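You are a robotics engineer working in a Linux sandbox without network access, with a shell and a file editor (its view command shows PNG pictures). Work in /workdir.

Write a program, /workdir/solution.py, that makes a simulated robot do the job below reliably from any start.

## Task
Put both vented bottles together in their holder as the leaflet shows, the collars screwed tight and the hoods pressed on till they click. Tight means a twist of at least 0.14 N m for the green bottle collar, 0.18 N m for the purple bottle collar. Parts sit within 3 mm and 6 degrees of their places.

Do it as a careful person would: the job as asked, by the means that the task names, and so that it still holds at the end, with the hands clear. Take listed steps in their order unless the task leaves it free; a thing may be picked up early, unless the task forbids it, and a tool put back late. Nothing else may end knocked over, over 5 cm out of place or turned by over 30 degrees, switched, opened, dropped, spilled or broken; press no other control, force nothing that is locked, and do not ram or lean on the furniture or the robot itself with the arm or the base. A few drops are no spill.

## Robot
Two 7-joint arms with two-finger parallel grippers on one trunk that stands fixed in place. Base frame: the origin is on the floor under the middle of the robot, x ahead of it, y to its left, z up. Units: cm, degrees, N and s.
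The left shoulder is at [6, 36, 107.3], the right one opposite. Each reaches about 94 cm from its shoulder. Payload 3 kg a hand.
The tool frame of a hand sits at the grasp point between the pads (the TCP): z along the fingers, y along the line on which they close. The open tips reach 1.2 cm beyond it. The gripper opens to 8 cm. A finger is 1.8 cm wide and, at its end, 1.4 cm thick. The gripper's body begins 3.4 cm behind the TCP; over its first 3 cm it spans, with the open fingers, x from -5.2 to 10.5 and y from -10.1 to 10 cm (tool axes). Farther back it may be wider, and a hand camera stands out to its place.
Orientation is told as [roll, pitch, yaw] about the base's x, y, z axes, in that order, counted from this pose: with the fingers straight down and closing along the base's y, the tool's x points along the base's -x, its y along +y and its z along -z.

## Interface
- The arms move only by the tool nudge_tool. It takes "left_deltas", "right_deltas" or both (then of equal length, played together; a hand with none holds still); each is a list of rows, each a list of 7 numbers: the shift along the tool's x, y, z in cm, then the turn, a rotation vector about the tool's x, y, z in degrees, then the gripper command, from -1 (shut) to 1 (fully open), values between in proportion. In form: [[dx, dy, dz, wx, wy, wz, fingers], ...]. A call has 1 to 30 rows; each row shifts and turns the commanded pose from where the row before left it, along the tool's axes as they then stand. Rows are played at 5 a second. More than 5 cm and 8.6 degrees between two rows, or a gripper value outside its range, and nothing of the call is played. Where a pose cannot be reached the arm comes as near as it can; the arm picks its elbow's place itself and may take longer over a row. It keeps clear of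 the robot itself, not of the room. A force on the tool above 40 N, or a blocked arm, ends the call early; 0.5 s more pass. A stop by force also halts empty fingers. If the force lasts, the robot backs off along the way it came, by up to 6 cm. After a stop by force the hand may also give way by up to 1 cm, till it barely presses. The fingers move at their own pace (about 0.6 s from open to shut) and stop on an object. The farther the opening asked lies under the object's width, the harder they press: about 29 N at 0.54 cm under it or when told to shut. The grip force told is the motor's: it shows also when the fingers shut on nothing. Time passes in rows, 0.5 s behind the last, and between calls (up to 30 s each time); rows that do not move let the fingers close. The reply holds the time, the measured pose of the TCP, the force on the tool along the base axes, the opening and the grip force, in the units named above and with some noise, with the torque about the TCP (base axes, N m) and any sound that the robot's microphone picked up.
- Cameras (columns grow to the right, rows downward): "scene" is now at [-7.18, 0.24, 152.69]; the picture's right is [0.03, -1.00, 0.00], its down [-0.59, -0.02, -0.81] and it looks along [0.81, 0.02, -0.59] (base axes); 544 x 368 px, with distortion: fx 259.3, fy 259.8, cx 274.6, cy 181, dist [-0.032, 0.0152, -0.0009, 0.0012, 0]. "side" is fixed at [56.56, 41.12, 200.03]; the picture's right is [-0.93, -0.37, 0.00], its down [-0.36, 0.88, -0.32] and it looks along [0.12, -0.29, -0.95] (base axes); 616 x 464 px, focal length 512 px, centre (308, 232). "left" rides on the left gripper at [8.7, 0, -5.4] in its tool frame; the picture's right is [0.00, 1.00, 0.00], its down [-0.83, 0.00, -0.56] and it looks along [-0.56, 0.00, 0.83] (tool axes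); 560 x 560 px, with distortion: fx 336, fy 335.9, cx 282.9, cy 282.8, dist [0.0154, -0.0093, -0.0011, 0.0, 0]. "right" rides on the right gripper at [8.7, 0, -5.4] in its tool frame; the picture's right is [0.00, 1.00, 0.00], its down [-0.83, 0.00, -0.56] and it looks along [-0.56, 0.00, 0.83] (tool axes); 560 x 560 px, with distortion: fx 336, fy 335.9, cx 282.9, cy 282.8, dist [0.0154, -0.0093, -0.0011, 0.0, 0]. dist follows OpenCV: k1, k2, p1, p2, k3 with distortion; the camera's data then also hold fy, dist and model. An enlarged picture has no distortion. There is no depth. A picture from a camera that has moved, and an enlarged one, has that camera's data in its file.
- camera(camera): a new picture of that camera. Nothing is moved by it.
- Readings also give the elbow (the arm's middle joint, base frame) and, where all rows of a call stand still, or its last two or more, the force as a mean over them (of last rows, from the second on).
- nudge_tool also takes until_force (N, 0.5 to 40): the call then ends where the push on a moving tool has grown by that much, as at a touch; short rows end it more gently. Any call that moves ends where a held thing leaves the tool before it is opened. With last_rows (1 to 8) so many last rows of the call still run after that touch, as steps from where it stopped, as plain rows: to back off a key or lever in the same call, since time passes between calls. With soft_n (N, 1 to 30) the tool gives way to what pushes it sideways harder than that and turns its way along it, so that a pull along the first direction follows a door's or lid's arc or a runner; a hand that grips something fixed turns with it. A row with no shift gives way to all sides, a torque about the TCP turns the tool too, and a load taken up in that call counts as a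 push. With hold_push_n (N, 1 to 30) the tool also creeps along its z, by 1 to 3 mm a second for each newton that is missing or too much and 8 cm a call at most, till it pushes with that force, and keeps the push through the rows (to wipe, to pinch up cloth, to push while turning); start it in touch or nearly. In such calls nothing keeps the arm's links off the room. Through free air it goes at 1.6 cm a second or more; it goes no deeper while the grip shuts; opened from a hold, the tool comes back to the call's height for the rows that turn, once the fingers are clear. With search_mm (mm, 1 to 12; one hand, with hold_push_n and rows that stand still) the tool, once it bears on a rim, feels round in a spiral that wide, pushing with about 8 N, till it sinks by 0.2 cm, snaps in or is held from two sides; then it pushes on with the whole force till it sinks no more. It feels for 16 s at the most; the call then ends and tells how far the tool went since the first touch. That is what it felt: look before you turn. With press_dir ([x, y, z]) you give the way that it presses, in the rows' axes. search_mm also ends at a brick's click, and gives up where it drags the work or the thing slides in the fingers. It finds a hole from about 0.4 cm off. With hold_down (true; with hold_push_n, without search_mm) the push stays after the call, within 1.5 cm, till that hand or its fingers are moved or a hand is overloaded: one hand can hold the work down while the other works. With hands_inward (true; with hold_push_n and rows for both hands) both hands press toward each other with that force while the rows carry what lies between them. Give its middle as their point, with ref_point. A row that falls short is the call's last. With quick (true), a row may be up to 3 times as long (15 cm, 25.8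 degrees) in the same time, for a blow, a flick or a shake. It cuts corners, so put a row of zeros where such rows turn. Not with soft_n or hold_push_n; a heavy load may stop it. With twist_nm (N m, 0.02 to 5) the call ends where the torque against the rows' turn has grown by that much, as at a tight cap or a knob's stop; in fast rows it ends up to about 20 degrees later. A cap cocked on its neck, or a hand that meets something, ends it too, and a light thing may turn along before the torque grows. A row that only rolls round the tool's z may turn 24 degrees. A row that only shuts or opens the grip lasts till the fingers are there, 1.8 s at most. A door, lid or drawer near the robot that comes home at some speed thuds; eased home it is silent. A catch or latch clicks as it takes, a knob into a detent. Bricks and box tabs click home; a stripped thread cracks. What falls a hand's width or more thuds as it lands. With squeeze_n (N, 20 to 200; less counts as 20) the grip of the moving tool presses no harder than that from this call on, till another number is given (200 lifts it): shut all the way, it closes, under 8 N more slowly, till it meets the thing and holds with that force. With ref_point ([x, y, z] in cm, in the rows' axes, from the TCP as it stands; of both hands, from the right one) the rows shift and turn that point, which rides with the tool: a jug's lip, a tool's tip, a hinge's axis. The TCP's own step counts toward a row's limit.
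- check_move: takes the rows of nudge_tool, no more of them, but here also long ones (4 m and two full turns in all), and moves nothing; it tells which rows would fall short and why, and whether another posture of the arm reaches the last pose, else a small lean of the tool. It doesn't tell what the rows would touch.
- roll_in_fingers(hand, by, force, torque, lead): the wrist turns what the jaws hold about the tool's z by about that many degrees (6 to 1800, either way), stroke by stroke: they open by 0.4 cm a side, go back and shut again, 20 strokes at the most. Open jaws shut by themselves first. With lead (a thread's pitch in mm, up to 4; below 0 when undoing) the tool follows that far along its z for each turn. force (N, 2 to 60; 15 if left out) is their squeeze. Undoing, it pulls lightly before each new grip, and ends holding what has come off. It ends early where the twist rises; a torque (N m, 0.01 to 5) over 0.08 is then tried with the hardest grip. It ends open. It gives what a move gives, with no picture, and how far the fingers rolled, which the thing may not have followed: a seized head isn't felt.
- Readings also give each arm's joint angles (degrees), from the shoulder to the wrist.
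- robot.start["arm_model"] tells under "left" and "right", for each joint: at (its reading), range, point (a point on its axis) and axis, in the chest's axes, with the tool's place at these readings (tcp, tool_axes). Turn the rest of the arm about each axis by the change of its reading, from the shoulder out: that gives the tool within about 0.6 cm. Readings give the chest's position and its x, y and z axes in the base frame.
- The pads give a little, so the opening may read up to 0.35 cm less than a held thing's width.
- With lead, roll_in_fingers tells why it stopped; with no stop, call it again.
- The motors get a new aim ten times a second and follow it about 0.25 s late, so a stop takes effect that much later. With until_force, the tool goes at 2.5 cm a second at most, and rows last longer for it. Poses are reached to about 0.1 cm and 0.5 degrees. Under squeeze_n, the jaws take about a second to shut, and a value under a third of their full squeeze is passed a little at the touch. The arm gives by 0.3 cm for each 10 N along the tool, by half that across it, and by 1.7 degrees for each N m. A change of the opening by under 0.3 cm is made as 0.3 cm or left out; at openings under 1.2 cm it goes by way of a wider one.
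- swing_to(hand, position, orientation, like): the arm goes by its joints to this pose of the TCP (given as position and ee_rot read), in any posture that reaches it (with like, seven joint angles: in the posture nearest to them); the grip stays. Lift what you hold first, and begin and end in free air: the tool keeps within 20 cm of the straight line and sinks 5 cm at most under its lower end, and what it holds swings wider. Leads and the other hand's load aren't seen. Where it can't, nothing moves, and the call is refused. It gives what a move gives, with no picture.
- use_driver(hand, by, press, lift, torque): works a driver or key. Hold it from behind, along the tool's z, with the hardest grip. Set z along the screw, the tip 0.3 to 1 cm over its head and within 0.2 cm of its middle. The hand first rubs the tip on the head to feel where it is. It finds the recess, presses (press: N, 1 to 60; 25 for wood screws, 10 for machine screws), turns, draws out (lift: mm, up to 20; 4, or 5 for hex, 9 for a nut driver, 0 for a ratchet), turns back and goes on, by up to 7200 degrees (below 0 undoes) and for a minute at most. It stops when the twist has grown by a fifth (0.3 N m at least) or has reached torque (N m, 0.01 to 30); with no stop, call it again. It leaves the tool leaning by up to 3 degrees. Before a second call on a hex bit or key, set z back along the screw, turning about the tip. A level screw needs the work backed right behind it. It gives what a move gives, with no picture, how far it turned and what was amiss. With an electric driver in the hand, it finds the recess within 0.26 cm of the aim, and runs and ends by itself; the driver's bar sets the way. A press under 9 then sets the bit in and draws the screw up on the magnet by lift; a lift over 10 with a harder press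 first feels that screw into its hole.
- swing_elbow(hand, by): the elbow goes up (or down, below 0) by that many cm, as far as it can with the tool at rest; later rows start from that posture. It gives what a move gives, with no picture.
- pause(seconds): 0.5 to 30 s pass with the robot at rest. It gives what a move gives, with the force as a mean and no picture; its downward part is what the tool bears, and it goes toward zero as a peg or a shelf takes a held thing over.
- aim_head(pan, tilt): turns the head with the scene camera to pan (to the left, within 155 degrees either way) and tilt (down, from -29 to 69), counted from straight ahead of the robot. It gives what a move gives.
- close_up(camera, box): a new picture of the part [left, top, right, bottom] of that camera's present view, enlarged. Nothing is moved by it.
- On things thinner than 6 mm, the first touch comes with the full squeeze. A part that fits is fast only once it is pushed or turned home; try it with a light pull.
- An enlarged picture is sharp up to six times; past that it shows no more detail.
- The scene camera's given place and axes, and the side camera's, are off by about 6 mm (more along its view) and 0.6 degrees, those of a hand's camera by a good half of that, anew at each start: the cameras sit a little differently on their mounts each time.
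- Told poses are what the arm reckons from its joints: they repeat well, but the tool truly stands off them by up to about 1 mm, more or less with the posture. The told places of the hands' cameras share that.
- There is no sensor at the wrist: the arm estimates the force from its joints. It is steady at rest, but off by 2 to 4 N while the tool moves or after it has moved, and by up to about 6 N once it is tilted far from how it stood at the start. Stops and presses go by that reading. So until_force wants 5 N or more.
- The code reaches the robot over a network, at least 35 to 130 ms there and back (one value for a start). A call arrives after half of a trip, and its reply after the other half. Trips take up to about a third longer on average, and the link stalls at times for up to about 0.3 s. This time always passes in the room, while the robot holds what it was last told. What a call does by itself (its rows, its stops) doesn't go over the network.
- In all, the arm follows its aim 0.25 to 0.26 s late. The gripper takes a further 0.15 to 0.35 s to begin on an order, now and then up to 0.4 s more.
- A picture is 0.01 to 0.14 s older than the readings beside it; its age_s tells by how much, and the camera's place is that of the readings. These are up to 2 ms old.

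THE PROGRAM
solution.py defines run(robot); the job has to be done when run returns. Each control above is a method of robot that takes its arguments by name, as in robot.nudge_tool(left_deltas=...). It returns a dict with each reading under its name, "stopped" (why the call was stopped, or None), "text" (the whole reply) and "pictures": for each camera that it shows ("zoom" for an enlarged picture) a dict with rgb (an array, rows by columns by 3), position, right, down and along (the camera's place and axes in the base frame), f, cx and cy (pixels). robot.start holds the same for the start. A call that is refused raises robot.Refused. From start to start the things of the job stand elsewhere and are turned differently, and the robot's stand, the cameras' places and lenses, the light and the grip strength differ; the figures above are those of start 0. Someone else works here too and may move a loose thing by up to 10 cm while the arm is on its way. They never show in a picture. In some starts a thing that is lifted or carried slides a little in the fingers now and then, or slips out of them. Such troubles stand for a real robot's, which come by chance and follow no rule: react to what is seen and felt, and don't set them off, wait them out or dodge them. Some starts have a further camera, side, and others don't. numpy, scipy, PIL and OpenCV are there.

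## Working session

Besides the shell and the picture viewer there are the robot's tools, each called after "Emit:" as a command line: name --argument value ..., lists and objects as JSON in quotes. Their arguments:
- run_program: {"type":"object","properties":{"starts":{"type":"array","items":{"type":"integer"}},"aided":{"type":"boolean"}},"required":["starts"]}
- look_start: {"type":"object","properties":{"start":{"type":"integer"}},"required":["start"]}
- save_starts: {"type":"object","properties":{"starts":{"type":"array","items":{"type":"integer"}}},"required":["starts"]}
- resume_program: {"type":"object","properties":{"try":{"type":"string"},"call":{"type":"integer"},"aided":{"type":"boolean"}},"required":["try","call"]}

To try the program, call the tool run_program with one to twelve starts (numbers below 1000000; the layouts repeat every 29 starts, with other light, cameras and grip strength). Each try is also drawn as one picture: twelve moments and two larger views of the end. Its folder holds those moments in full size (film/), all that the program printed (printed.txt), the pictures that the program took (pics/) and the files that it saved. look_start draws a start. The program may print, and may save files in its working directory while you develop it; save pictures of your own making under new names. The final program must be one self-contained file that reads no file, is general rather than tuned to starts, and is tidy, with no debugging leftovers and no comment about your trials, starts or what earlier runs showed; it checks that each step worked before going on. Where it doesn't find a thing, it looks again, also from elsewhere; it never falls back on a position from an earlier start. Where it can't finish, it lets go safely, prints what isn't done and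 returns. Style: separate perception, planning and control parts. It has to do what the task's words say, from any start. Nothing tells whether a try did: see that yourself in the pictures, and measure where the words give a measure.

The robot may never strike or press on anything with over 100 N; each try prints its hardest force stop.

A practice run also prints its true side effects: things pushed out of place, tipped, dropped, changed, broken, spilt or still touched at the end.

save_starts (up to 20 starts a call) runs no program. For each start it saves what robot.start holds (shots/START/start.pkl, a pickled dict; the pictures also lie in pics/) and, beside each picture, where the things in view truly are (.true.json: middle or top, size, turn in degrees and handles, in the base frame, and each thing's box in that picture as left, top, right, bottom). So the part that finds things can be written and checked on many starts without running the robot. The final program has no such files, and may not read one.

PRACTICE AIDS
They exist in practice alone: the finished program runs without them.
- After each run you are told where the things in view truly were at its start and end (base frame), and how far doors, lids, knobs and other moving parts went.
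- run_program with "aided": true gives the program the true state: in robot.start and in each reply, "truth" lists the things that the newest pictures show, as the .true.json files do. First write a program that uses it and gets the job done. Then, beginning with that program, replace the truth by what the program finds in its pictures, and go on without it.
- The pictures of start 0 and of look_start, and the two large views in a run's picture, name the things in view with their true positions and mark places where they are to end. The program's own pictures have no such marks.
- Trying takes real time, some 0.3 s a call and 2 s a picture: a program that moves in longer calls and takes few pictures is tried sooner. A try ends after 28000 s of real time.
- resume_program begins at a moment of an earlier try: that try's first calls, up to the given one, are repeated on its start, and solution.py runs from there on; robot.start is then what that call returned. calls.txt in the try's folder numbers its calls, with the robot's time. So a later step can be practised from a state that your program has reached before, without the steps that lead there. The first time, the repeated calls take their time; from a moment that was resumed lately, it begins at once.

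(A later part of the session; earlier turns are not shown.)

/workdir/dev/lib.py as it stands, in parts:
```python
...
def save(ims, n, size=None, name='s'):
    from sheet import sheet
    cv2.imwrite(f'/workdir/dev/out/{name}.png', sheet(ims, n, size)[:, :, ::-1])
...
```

Emit:
run_program --starts '[15,16,17,18,19,20,21,22,23,24,25,26]' --aided false

```text
start 15: the program ran to its end; ended at 741 s after 471 calls; force stops 0; side effects: none; picture: runs/064_start15/film.png
truly, at the start (base frame, cm): twin bottle holder middle [70.3, 3.4, 92.8], turned -85.0 degrees; tall vented bottle middle [75.0, 28.9, 98.1], turned -89.0 degrees; wide vent tube middle [75.4, 36.9, 98.1], turned -179.0 degrees; wide latex teat middle [67.6, 20.9, 93.4], turned -179.0 degrees; short vented bottle middle [75.0, -26.8, 96.6], turned -89.0 degrees; narrow vent tube middle [75.7, -34.8, 96.6], turned -179.0 degrees; narrow latex teat middle [67.4, -19.0, 93.4], turned -179.0 degrees; green bottle collar middle [75.1, 20.4, 92.5], turned -179.0 degrees; green teat hood middle [67.0, 28.9, 93.6], turned -179.0 degrees; purple bottle collar middle [74.9, -18.3, 92.5], turned -179.0 degrees; purple teat hood middle [67.0, -27.0, 93.6], turned -179.0 degrees; short bottle rack middle [71.0, -26.4, 94.7], turned -89.0 degrees; tall bottle rack middle [71.0, 28.4, 96.2], turned -89.0 degrees
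truly, at the end (base frame, cm): twin bottle holder middle [70.1, 3.4, 92.8], turned -86.0 degrees; tall vented bottle middle [69.7, 8.7, 98.5], turned -118.0 degrees; wide vent tube middle [69.8, 8.7, 101.0], turned 150.0 degrees; wide latex teat middle [69.8, 8.7, 107.5], turned 115.0 degrees; short vented bottle middle [70.5, -1.7, 97.0], turned -66.0 degrees; narrow vent tube middle [70.5, -1.7, 99.5], turned -156.0 degrees; narrow latex teat middle [70.5, -1.7, 104.5], turned -148.0 degrees; green bottle collar middle [69.7, 8.7, 105.3], turned -37.0 degrees; green teat hood middle [69.7, 8.7, 108.0], turned 161.0 degrees; purple bottle collar middle [70.5, -1.7, 102.2], turned 19.0 degrees; purple teat hood middle [70.5, -1.7, 105.0], turned -160.0 degrees; tall bottle rack middle [71.0, 28.3, 96.2], turned -89.0 degrees; short bottle rack middle [71.0, -26.4, 94.7], turned -89.0 degrees
Trouble: the green teat has been moved
Both bottles are together.

start 16: the program ran to its end; ended at 773 s after 504 calls; force stops 0; side effects: none; picture: runs/064_start16/film.png
truly, at the start (base frame, cm): twin bottle holder middle [75.4, 3.7, 92.8], turned -81.0 degrees; tall vented bottle middle [76.5, 29.0, 98.1], turned -90.0 degrees; wide vent tube middle [77.0, 37.0, 98.1], turned 180.0 degrees; wide latex teat middle [69.0, 21.0, 93.4], turned 180.0 degrees; short vented bottle middle [79.6, -23.5, 96.6], turned -100.0 degrees; narrow vent tube middle [78.7, -31.5, 96.6], turned 170.0 degrees; narrow latex teat middle [73.6, -14.3, 93.4], turned 170.0 degrees; green bottle collar middle [76.5, 20.5, 92.5], turned 180.0 degrees; green teat hood middle [68.5, 29.0, 93.6], turned 180.0 degrees; purple bottle collar middle [81.1, -15.1,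 92.5], turned 170.0 degrees; purple teat hood middle [71.8, -22.1, 93.6], turned 170.0 degrees; tall bottle rack middle [72.5, 28.5, 96.2], turned -90.0 degrees; short bottle rack middle [75.8, -22.3, 94.7], turned -100.0 degrees; bottle leaflet middle [91.5, 38.5, 104.3], turned -90.0 degrees
truly, at the end (base frame, cm): twin bottle holder middle [75.3, 3.8, 92.8], turned -103.0 degrees; tall vented bottle middle [76.5, 8.7, 98.5], turned -119.0 degrees; wide vent tube middle [76.4, 8.8, 101.0], turned 153.0 degrees; wide latex teat middle [76.4, 8.8, 107.5], turned 143.0 degrees; short vented bottle middle [74.2, -1.2, 97.0], turned -87.0 degrees; narrow vent tube middle [74.2, -1.1, 99.5], turned -171.0 degrees; narrow latex teat middle [74.2, -1.1, 104.5], turned 157.0 degrees; green bottle collar middle [76.5, 8.7, 105.3], turned -1.0 degrees; green teat hood middle [76.5, 8.7, 108.0], turned 164.0 degrees; purple bottle collar middle [74.2, -1.2, 102.2], turned -58.0 degrees; purple teat hood middle [74.2, -1.2, 105.0], turned -174.0 degrees; tall bottle rack middle [72.5, 28.5, 96.2], turned -90.0 degrees; short bottle rack middle [75.8, -22.3, 94.7], turned -100.0 degrees
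Both bottles are together.

start 17: the program ran to its end; ended at 838 s after 567 calls; force stops 0; side effects: none; picture: runs/064_start17/film.png
truly, at the start (base frame, cm): twin bottle holder middle [71.8, 2.2, 92.8], turned -92.0 degrees; tall vented bottle middle [75.8, 28.7, 98.1], turned -91.0 degrees; wide vent tube middle [76.4, 36.7, 98.1], turned 179.0 degrees; wide latex teat middle [68.2, 20.8, 93.4], turned 179.0 degrees; short vented bottle middle [76.1, -23.7, 96.6], turned -91.0 degrees; narrow vent tube middle [76.5, -31.7, 96.6], turned 179.0 degrees; narrow latex teat middle [68.7, -15.6, 93.4], turned 179.0 degrees; green bottle collar middle [75.7, 20.2, 92.5], turned 179.0 degrees; green teat hood middle [67.8, 28.8, 93.6], turned 179.0 degrees; purple bottle collar middle [76.2, -15.2, 92.5], turned 179.0 degrees; purple teat hood middle [68.1, -23.6, 93.6], turned 179.0 degrees; short bottle rack middle [72.1, -23.1, 94.7], turned -91.0 degrees; dark coffee pod middle [91.0, -34.0, 92.3], turned -90.0 degrees; coffee bean dish middle [94.0, -18.0, 93.3], turned -90.0 degrees; tall bottle rack middle [71.8, 28.3, 96.2], turned -91.0 degrees; mild coffee pod middle [91.0, -39.5, 92.3], turned -90.0 degrees
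truly, at the end (base frame, cm): twin bottle holder middle [71.8, 2.2, 92.8], turned -92.0 degrees; tall vented bottle middle [72.0, 7.5, 98.5], turned -119.0 degrees; wide vent tube middle [72.0, 7.5, 101.0], turned 151.0 degrees; wide latex teat middle [72.1, 7.4, 107.5], turned 132.0 degrees; short vented bottle middle [71.7, -2.9, 97.0], turned -79.0 degrees; narrow vent tube middle [71.7, -2.9, 99.5], turned -166.0 degrees; narrow latex teat middle [71.7, -2.9, 104.5], turned 163.0 degrees; green bottle collar middle [72.0, 7.5, 105.2], turned -140.0 degrees; green teat hood middle [72.0, 7.5, 108.0], turned 159.0 degrees; purple bottle collar middle [71.7, -2.9, 102.2], turned -70.0 degrees; purple teat hood middle [71.7, -2.9, 105.0], turned -165.0 degrees; tall bottle rack middle [71.8, 28.3, 96.2], turned -91.0 degrees; short bottle rack middle [72.1, -23.2, 94.7], turned -91.0 degrees
Trouble: the purple collar has been moved
Both bottles are together.

start 18: the program ran to its end; ended at 776 s after 518 calls; force stops 0; side effects: none; picture: runs/064_start18/film.png
truly, at the start (base frame, cm): twin bottle holder middle [69.8, 4.6, 92.8], turned -99.0 degrees; tall vented bottle middle [75.7, 29.2, 98.1], turned -91.0 degrees; wide vent tube middle [76.3, 37.2, 98.1], turned 179.0 degrees; wide latex teat middle [68.1, 21.3, 93.4], turned 179.0 degrees; short vented bottle middle [75.4, -23.1, 96.6], turned -96.0 degrees; narrow vent tube middle [75.1, -31.1, 96.6], turned 174.0 degrees; narrow latex teat middle [68.7, -14.4, 93.4], turned 174.0 degrees; green bottle collar middle [75.6, 20.7, 92.5], turned 179.0 degrees; green teat hood middle [67.7, 29.3, 93.6], turned 179.0 degrees; purple bottle collar middle [76.2, -14.6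, 92.5], turned 174.0 degrees; purple teat hood middle [67.4, -22.3, 93.6], turned 174.0 degrees; short bottle rack middle [71.5, -22.2, 94.7], turned -96.0 degrees; tall bottle rack middle [71.7, 28.8, 96.2], turned -91.0 degrees; dark coffee pod middle [91.0, -34.0, 92.3], turned -90.0 degrees; mild coffee pod middle [91.0, -39.5, 92.3], turned -90.0 degrees; decaf coffee pod middle [91.0, -45.0, 92.3], turned -90.0 degrees
truly, at the end (base frame, cm): twin bottle holder middle [69.8, 4.6, 92.8], turned -99.0 degrees; tall vented bottle middle [70.7, 9.6, 98.5], turned -108.0 degrees; wide vent tube middle [70.7, 9.6, 101.0], turned 154.0 degrees; wide latex teat middle [70.7, 9.6, 107.5], turned -171.0 degrees; short vented bottle middle [68.9, -0.6, 97.0], turned -79.0 degrees; narrow vent tube middle [68.9, -0.6, 99.5], turned -169.0 degrees; narrow latex teat middle [68.9, -0.5, 104.5], turned 166.0 degrees; green bottle collar middle [70.7, 9.6, 105.2], turned -158.0 degrees; green teat hood middle [70.7, 9.6, 108.0], turned 164.0 degrees; purple bottle collar middle [68.9, -0.6, 102.2], turned -34.0 degrees; purple teat hood middle [68.9, -0.6, 105.0], turned -121.0 degrees; tall bottle rack middle [71.7, 28.8, 96.2], turned -91.0 degrees; short bottle rack middle [71.5, -22.2, 94.7], turned -96.0 degrees
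Trouble: the purple hood has been moved
Both bottles are together.

start 19: the program ran to its end; ended at 792 s after 483 calls; force stops 0; side effects: none; picture: runs/064_start19/film.png
truly, at the start (base frame, cm): twin bottle holder middle [73.7, 4.7, 92.8], turned -99.0 degrees; tall vented bottle middle [75.9, 30.6, 98.1], turned -92.0 degrees; wide vent tube middle [76.7, 38.6, 98.1], turned 178.0 degrees; wide latex teat middle [68.1, 22.9, 93.4], turned 178.0 degrees; short vented bottle middle [80.0, -24.1, 96.6], turned -95.0 degrees; narrow vent tube middle [79.8, -32.2, 96.6], turned 175.0 degrees; narrow latex teat middle [73.2, -15.5, 93.4], turned 175.0 degrees; green bottle collar middle [75.6, 22.1, 92.5], turned 178.0 degrees; green teat hood middle [67.9, 30.9, 93.6], turned 178.0 degrees; purple bottle collar middle [80.7, -15.7, 92.5], turned 175.0 degrees; purple teat hood middle [72.0, -23.5, 93.6], turned 175.0 degrees; tall bottle rack middle [71.9, 30.2, 96.2], turned -92.0 degrees; short bottle rack middle [76.0, -23.3, 94.7], turned -95.0 degrees; bottle leaflet middle [91.5, 38.5, 104.3], turned -90.0 degrees
truly, at the end (base frame, cm): twin bottle holder middle [73.8, 4.8, 92.8], turned -99.0 degrees; tall vented bottle middle [74.6, 9.9, 98.5], turned -120.0 degrees; wide vent tube middle [74.6, 9.9, 101.0], turned 156.0 degrees; wide latex teat middle [74.6, 9.9, 107.5], turned 152.0 degrees; short vented bottle middle [72.9, -0.2, 97.0], turned -78.0 degrees; narrow vent tube middle [72.9, -0.3, 99.5], turned -165.0 degrees; narrow latex teat middle [72.8, -0.3, 104.5], turned 164.0 degrees; green bottle collar middle [74.6, 9.9, 105.2], turned -27.0 degrees; green teat hood middle [74.6, 9.9, 108.0],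 turned 163.0 degrees; purple bottle collar middle [72.9, -0.2, 102.2], turned -64.0 degrees; purple teat hood middle [72.9, -0.2, 105.0], turned -98.0 degrees; tall bottle rack middle [71.9, 30.2, 96.2], turned -92.0 degrees; short bottle rack middle [76.0, -23.3, 94.7], turned -95.0 degrees
Trouble: the purple hood has been moved
Both bottles are together.

start 20: the program ran to its end; ended at 872 s after 586 calls; force stops 0; side effects: none; picture: runs/064_start20/film.png
truly, at the start (base frame, cm): twin bottle holder middle [72.0, 1.0, 92.8], turned -58.0 degrees; tall vented bottle middle [74.4, 30.4, 98.1], turned -89.0 degrees; wide vent tube middle [74.7, 38.4, 98.1], turned -179.0 degrees; wide latex teat middle [67.1, 22.2, 93.4], turned -179.0 degrees; short vented bottle middle [82.2, -27.2, 96.6], turned -85.0 degrees; narrow vent tube middle [83.4, -35.1, 96.6], turned -175.0 degrees; narrow latex teat middle [74.1, -19.8, 93.4], turned -175.0 degrees; green bottle collar middle [74.6, 21.9, 92.5], turned -179.0 degrees; green teat hood middle [66.4, 30.2, 93.6], turned -179.0 degrees; purple bottle collar middle [81.5, -18.7, 92.5], turned -175.0 degrees; purple teat hood middle [74.3, -27.8, 93.6], turned -175.0 degrees; tall bottle rack middle [70.4, 29.8, 96.2], turned -89.0 degrees; bottle leaflet middle [91.1, 37.7, 104.3], turned -91.0 degrees; puree pot middle [93.0, 5.0, 93.5], turned -90.0 degrees
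truly, at the end (base frame, cm): twin bottle holder middle [72.0, 0.9, 92.8], turned -80.0 degrees; tall vented bottle middle [71.1, 5.9, 98.5], turned -127.0 degrees; wide vent tube middle [71.1, 5.9, 101.0], turned 152.0 degrees; wide latex teat middle [71.1, 5.9, 107.5], turned 140.0 degrees; short vented bottle middle [73.0, -4.3, 97.0], turned -77.0 degrees; narrow vent tube middle [73.0, -4.3, 99.5], turned -153.0 degrees; narrow latex teat middle [73.0, -4.3, 104.5], turned -153.0 degrees; green bottle collar middle [71.1, 5.9, 105.3], turned -6.0 degrees; green teat hood middle [71.1, 5.9, 108.0], turned 162.0 degrees; purple bottle collar middle [73.0, -4.3, 102.2], turned 17.0 degrees; purple teat hood middle [73.0, -4.3, 105.0], turned -150.0 degrees; tall bottle rack middle [70.4, 29.8, 96.2], turned -89.0 degrees; short bottle rack middle [78.2, -27.0, 94.7], turned -85.0 degrees
Both bottles are together.

start 21: the program ran to its end; ended at 836 s after 574 calls; force stops 0; side effects: none; picture: runs/064_start21/film.png
truly, at the start (base frame, cm): twin bottle holder middle [72.0, 1.2, 92.8], turned -81.0 degrees; tall vented bottle middle [75.3, 28.0, 98.1], turned -89.0 degrees; wide vent tube middle [75.6, 36.0, 98.1], turned -179.0 degrees; wide latex teat middle [67.9, 19.8, 93.4], turned -179.0 degrees; short vented bottle middle [77.6, -24.4, 96.6], turned -81.0 degrees; narrow vent tube middle [79.4, -32.2, 96.6], turned -171.0 degrees; narrow latex teat middle [69.0, -17.7, 93.4], turned -171.0 degrees; green bottle collar middle [75.4, 19.5, 92.5], turned -179.0 degrees; green teat hood middle [67.3, 27.8, 93.6], turned -179.0 degrees; purple bottle collar middle [76.3, -16.0, 92.5], turned -171.0 degrees; purple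 teat hood middle [69.7, -25.7, 93.6], turned -171.0 degrees; short bottle rack middle [73.6, -24.6, 94.7], turned -81.0 degrees; tall bottle rack middle [71.3, 27.4, 96.2], turned -89.0 degrees; dark coffee pod middle [91.0, -34.0, 92.3], turned -90.0 degrees; mild coffee pod middle [91.0, -39.5, 92.3], turned -90.0 degrees
truly, at the end (base frame, cm): twin bottle holder middle [72.0, 1.1, 92.8], turned -81.0 degrees; tall vented bottle middle [71.1, 6.3, 98.5], turned -122.0 degrees; wide vent tube middle [71.1, 6.3, 101.0], turned 152.0 degrees; short vented bottle middle [72.9, -4.1, 97.0], turned -68.0 degrees; narrow vent tube middle [72.9, -4.1, 99.5], turned -153.0 degrees; narrow latex teat middle [72.9, -4.2, 104.5], turned -143.0 degrees; green bottle collar middle [71.1, 6.3, 105.3], turned -2.0 degrees; green teat hood middle [71.1, 6.3, 108.0], turned 167.0 degrees; purple bottle collar middle [72.9, -4.1, 102.2], turned -15.0 degrees; purple teat hood middle [72.9, -4.1, 105.0], turned -152.0 degrees; tall bottle rack middle [71.3, 27.4, 96.2], turned -89.0 degrees; short bottle rack middle [73.6, -24.6, 94.7], turned -81.0 degrees
Trouble: the green bottle has shifted
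Both bottles are together.

start 22: the program ran to its end; ended at 868 s after 545 calls; force stops 0; side effects: none; picture: runs/064_start22/film.png
truly, at the start (base frame, cm): twin bottle holder middle [74.6, 5.8, 92.8], turned -92.0 degrees; tall vented bottle middle [75.8, 30.4, 98.1], turned -91.0 degrees; wide vent tube middle [76.5, 38.4, 98.1], turned 179.0 degrees; wide latex teat middle [68.2, 22.6, 93.4], turned 179.0 degrees; short vented bottle middle [76.4, -21.4, 96.6], turned -87.0 degrees; narrow vent tube middle [77.3, -29.4, 96.6], turned -177.0 degrees; narrow latex teat middle [68.4, -13.8, 93.4], turned -177.0 degrees; green bottle collar middle [75.6, 21.9, 92.5], turned 179.0 degrees; green teat hood middle [67.8, 30.6, 93.6], turned 179.0 degrees; purple bottle collar middle [75.9, -12.9, 92.5], turned -177.0 degrees; purple teat hood middle [68.4, -21.9, 93.6], turned -177.0 degrees; tall bottle rack middle [71.8, 30.0, 96.2], turned -91.0 degrees; bottle leaflet middle [91.5, 38.5, 104.3], turned -90.0 degrees; short bottle rack middle [72.3, -21.1, 94.7], turned -87.0 degrees
truly, at the end (base frame, cm): twin bottle holder middle [75.0, 5.9, 92.8], turned -101.0 degrees; tall vented bottle middle [76.1, 10.9, 98.5], turned -111.0 degrees; wide vent tube middle [76.1, 11.0, 101.0], turned 158.0 degrees; wide latex teat middle [76.1, 10.9, 107.5], turned 144.0 degrees; short vented bottle middle [74.2, 0.8, 97.0], turned -73.0 degrees; narrow vent tube middle [74.1, 0.8, 99.5], turned -163.0 degrees; narrow latex teat middle [74.1, 0.8, 104.5], turned 156.0 degrees; green bottle collar middle [76.1, 10.9, 105.2], turned -34.0 degrees; green teat hood middle [76.1, 10.9, 108.0], turned 160.0 degrees; purple bottle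 collar middle [74.2, 0.8, 102.2], turned 13.0 degrees; purple teat hood middle [74.2, 0.8, 105.0], turned -161.0 degrees; tall bottle rack middle [71.8, 30.0, 96.2], turned -91.0 degrees; short bottle rack middle [72.4, -21.2, 94.7], turned -87.0 degrees
Trouble: a pose was out of reach
Both bottles are together.

start 23: the program ran to its end; ended at 822 s after 521 calls; force stops 0; side effects: none; picture: runs/064_start23/film.png
truly, at the start (base frame, cm): twin bottle holder middle [71.0, 4.4, 92.8], turned -100.0 degrees; tall vented bottle middle [75.4, 31.1, 98.1], turned -89.0 degrees; wide vent tube middle [75.8, 39.1, 98.1], turned -179.0 degrees; wide latex teat middle [68.1, 22.9, 93.4], turned -179.0 degrees; short vented bottle middle [82.6, -22.5, 96.6], turned -88.0 degrees; narrow vent tube middle [83.5, -30.5, 96.6], turned -178.0 degrees; narrow latex teat middle [74.8, -14.9, 93.4], turned -178.0 degrees; green bottle collar middle [75.6, 22.6, 92.5], turned -179.0 degrees; green teat hood middle [67.4, 30.9, 93.6], turned -179.0 degrees; purple bottle collar middle [82.3, -14.0, 92.5], turned -178.0 degrees; purple teat hood middle [74.6, -22.9, 93.6], turned -178.0 degrees; tall bottle rack middle [71.4, 30.5, 96.2], turned -89.0 degrees; short bottle rack middle [78.6, -22.2, 94.7], turned -88.0 degrees
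truly, at the end (base frame, cm): twin bottle holder middle [71.0, 4.4, 92.8], turned -100.0 degrees; tall vented bottle middle [72.0, 9.5, 98.5], turned -120.0 degrees; wide vent tube middle [72.0, 9.5, 101.0], turned 170.0 degrees; wide latex teat middle [72.0, 9.5, 107.5], turned 143.0 degrees; short vented bottle middle [70.2, -0.6, 97.0], turned -79.0 degrees; narrow vent tube middle [70.2, -0.6, 99.5], turned -164.0 degrees; narrow latex teat middle [70.3, -0.7, 104.5], turned -155.0 degrees; green bottle collar middle [72.0, 9.5, 105.2], turned -41.0 degrees; green teat hood middle [72.0, 9.5, 108.0], turned 167.0 degrees; purple bottle collar middle [70.2, -0.6, 102.2], turned -16.0 degrees; purple teat hood middle [70.2, -0.6, 105.0], turned -158.0 degrees; tall bottle rack middle [71.4, 30.5, 96.2], turned -89.0 degrees; short bottle rack middle [78.6, -22.2, 94.7], turned -88.0 degrees
Trouble: the purple teat has been moved
Both bottles are together.

start 24: the program ran to its end; ended at 862 s after 541 calls; force stops 0; side effects: none; picture: runs/064_start24/film.png
truly, at the start (base frame, cm): twin bottle holder middle [71.8, 4.6, 92.8], turned -57.0 degrees; tall vented bottle middle [75.2, 31.7, 98.1], turned -93.0 degrees; wide vent tube middle [76.1, 39.7, 98.1], turned 177.0 degrees; wide latex teat middle [67.3, 24.1, 93.4], turned 177.0 degrees; short vented bottle middle [74.9, -26.9, 96.6], turned -91.0 degrees; narrow vent tube middle [75.2, -35.0, 96.6], turned 179.0 degrees; narrow latex teat middle [67.5, -18.8, 93.4], turned 179.0 degrees; green bottle collar middle [74.7, 23.3, 92.5], turned 177.0 degrees; green teat hood middle [67.2, 32.1, 93.6], turned 177.0 degrees; purple bottle collar middle [75.1, -18.4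, 92.5], turned 179.0 degrees; purple teat hood middle [66.9, -26.7, 93.6], turned 179.0 degrees; short bottle rack middle [70.9, -26.3, 94.7], turned -91.0 degrees; tall bottle rack middle [71.1, 31.4, 96.2], turned -93.0 degrees
truly, at the end (base frame, cm): twin bottle holder middle [71.7, 4.6, 92.8], turned -78.0 degrees; tall vented bottle middle [70.7, 9.7, 98.5], turned -120.0 degrees; wide vent tube middle [70.7, 9.7, 101.0], turned 149.0 degrees; wide latex teat middle [70.6, 9.6, 107.5], turned 149.0 degrees; short vented bottle middle [72.8, -0.4, 97.0], turned -72.0 degrees; narrow vent tube middle [72.8, -0.4, 99.5], turned -160.0 degrees; narrow latex teat middle [72.9, -0.4, 104.5], turned 163.0 degrees; green bottle collar middle [70.7, 9.7, 105.2], turned -82.0 degrees; green teat hood middle [70.7, 9.7, 108.0], turned 162.0 degrees; purple bottle collar middle [72.8, -0.4, 102.2], turned 61.0 degrees; purple teat hood middle [72.8, -0.4, 105.0], turned -161.0 degrees; tall bottle rack middle [71.1, 31.4, 96.2], turned -93.0 degrees; short bottle rack middle [70.9, -26.3, 94.7], turned -91.0 degrees
Trouble: the green collar has been moved
Both bottles are together.

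start 25: the program ran to its end; ended at 893 s after 582 calls; force stops 0; side effects: none; picture: runs/064_start25/film.png
truly, at the start (base frame, cm): twin bottle holder middle [76.6, -0.8, 92.8], turned -111.0 degrees; tall vented bottle middle [74.9, 28.6, 98.1], turned -90.0 degrees; wide vent tube middle [75.4, 36.6, 98.1], turned 180.0 degrees; wide latex teat middle [67.4, 20.6, 93.4], turned 180.0 degrees; short vented bottle middle [78.8, -27.5, 96.6], turned -86.0 degrees; narrow vent tube middle [79.8, -35.5, 96.6], turned -176.0 degrees; narrow latex teat middle [70.7, -20.1, 93.4], turned -176.0 degrees; green bottle collar middle [74.9, 20.1, 92.5], turned 180.0 degrees; green teat hood middle [66.9, 28.6, 93.6], turned 180.0 degrees; purple bottle collar middle [78.1, -19.1, 92.5], turned -176.0 degrees; purple teat hood middle [70.8, -28.1, 93.6], turned -176.0 degrees; tall bottle rack middle [70.9, 28.1, 96.2], turned -90.0 degrees; short bottle rack middle [74.7, -27.3, 94.7], turned -86.0 degrees
truly, at the end (base frame, cm): twin bottle holder middle [76.5, -0.8, 92.8], turned -111.0 degrees; tall vented bottle middle [78.3, 4.0, 98.5], turned -128.0 degrees; wide vent tube middle [78.3, 4.0, 101.0], turned 148.0 degrees; wide latex teat middle [78.3, 4.0, 107.5], turned 134.0 degrees; short vented bottle middle [74.7, -5.7, 97.0], turned -77.0 degrees; narrow vent tube middle [74.7, -5.7, 99.5], turned -164.0 degrees; narrow latex teat middle [74.7, -5.6, 104.5], turned -161.0 degrees; green bottle collar middle [78.3, 4.0, 105.2], turned 166.0 degrees; green teat hood middle [78.3, 4.0, 108.0], turned 160.0 degrees; purple bottle collar middle [74.7, -5.7, 102.2], turned -4.0 degrees; purple teat hood middle [74.7, -5.7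, 105.0], turned -163.0 degrees; tall bottle rack middle [71.0, 28.0, 96.2], turned -91.0 degrees; short bottle rack middle [74.7, -27.3, 94.7], turned -86.0 degrees
Trouble: a pose was out of reach
Both bottles are together.

start 26: the program ran to its end; ended at 881 s after 585 calls; force stops 0; side effects: none; picture: runs/064_start26/film.png
truly, at the start (base frame, cm): twin bottle holder middle [71.1, 0.2, 92.8], turned -76.0 degrees; tall vented bottle middle [74.9, 28.1, 98.1], turned -89.0 degrees; wide vent tube middle [75.3, 36.1, 98.1], turned -179.0 degrees; wide latex teat middle [67.4, 20.0, 93.4], turned -179.0 degrees; short vented bottle middle [81.6, -27.5, 96.6], turned -97.0 degrees; narrow vent tube middle [81.1, -35.5, 96.6], turned 173.0 degrees; narrow latex teat middle [75.1, -18.7, 93.4], turned 173.0 degrees; green bottle collar middle [74.9, 19.6, 92.5], turned -179.0 degrees; green teat hood middle [66.9, 28.0, 93.6], turned -179.0 degrees; purple bottle collar middle [82.6, -19.1, 92.5], turned 173.0 degrees; purple teat hood middle [73.6, -26.5, 93.6], turned 173.0 degrees; tall bottle rack middle [70.9, 27.6, 96.2], turned -89.0 degrees
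truly, at the end (base frame, cm): twin bottle holder middle [71.0, 0.5, 92.8], turned -99.0 degrees; tall vented bottle middle [71.7, 5.7, 98.5], turned -131.0 degrees; wide vent tube middle [71.8, 5.7, 101.0], turned 146.0 degrees; wide latex teat middle [71.8, 5.7, 107.5], turned 131.0 degrees; short vented bottle middle [70.1, -4.5, 97.0], turned -82.0 degrees; narrow vent tube middle [70.2, -4.4, 99.5], turned -168.0 degrees; narrow latex teat middle [70.2, -4.5, 104.5], turned 160.0 degrees; green bottle collar middle [71.7, 5.7, 105.2], turned -112.0 degrees; green teat hood middle [71.7, 5.7, 108.0], turned 166.0 degrees; purple bottle collar middle [70.1, -4.5, 102.2], turned -71.0 degrees; purple teat hood middle [70.1, -4.5, 105.0], turned -169.0 degrees; tall bottle rack middle [70.9, 27.6, 96.2], turned -89.0 degrees; short bottle rack middle [77.7, -26.5, 94.7], turned -97.0 degrees
Both bottles are together.
```

View /workdir/runs/064_start21/film.png

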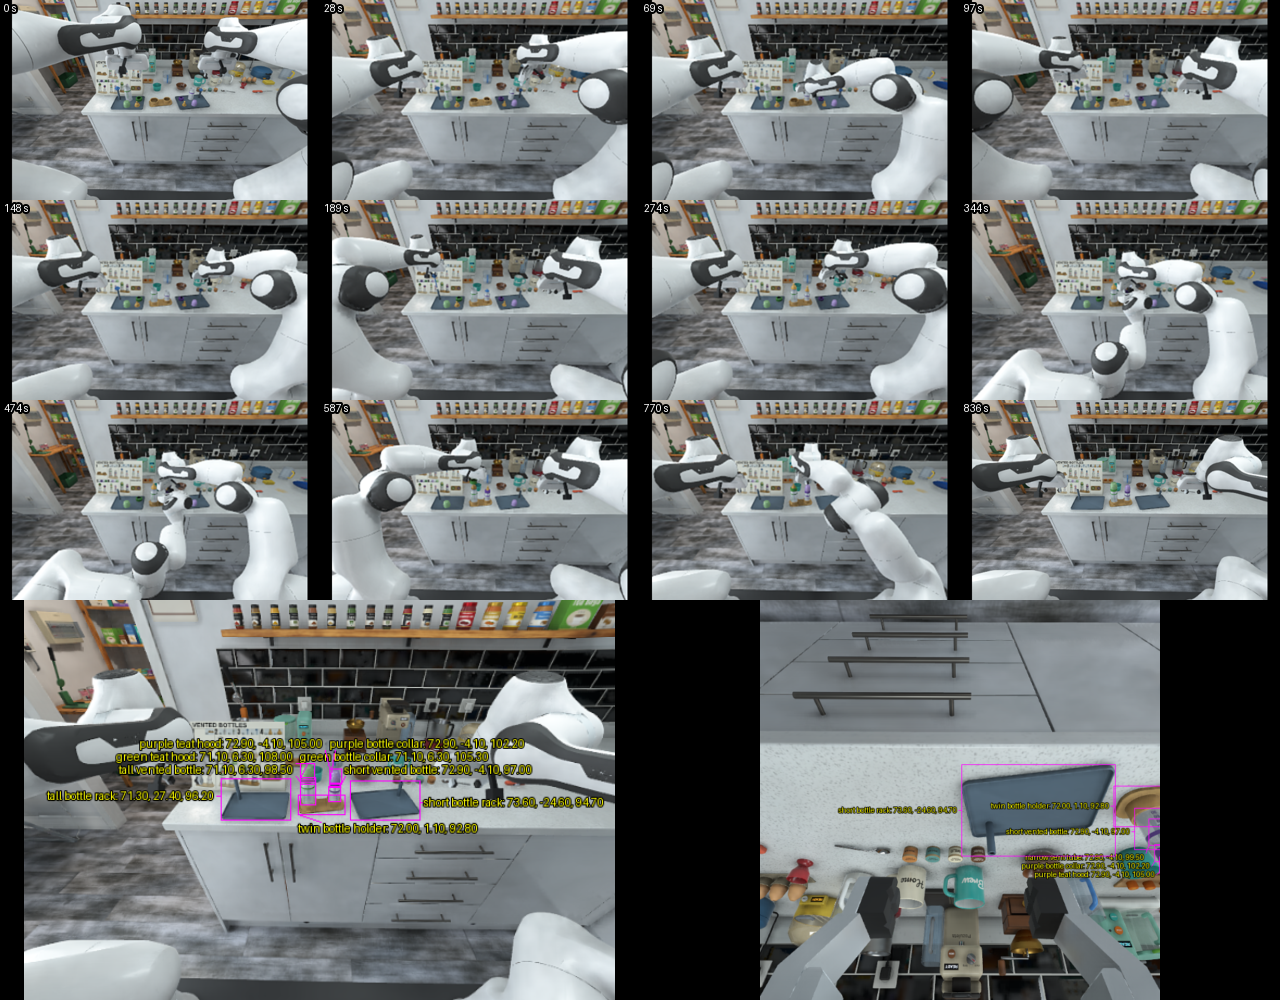

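```bash
cd /workdir; ls runs/064_start21 runs/064_start21/film; ls runs/064_start21/pics | wc -l; ls runs/064_start21/pics | tail -20; cat runs/064_start21/printed.txt; head -5 runs/064_start21/calls.txt | cut -c1-300; wc -l runs/064_start21/calls.txt
```

```text
runs/064_start21:
calls.txt
film
film.png
pics
printed.txt
solution.py

runs/064_start21/film:
00_0s.png
01_28s.png
02_69s.png
03_97s.png
04_148s.png
05_189s.png
06_274s.png
07_344s.png
08_474s.png
09_587s.png
10_770s.png
11_836s.png
190
558_right.json
558_right.png
564_right.json
564_right.png
579_right.json
579_right.png
582_left.json
582_left.png
584_left.json
584_left.png
587_left.json
587_left.png
593_left.json
593_left.png
595_left.json
595_left.png
602_left.json
602_left.png
620_left.json
620_left.png
Trouble: the green bottle has shifted
Both bottles are together.
1 1.8 s nudge_tool
2 1.9 s camera
3 5.0 s nudge_tool
4 5.0 s camera
5 7.0 s nudge_tool
574 runs/064_start21/calls.txt
```

```bash
cd /workdir; python - <<'E'
from PIL import Image, ImageDraw
import glob,os
fs=sorted(glob.glob('runs/064_start21/pics/*_left.png'))[-8:]
W=Image.new('RGB',(4*400,2*400))
for i,f in enumerate(fs):
    im=Image.open(f).convert('RGB').resize((400,400))
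    ImageDraw.Draw(im).text((4,4),os.path.basename(f),fill=(255,0,0))
    W.paste(im,((i%4)*400,(i//4)*400))
W.save('/tmp/s21_end.png')
E
sed -n 1,574p runs/064_start21/calls.txt | awk '{print $4}' | sort | uniq -c
```

```text
     91 camera
      4 check_move
    479 nudge_tool
```

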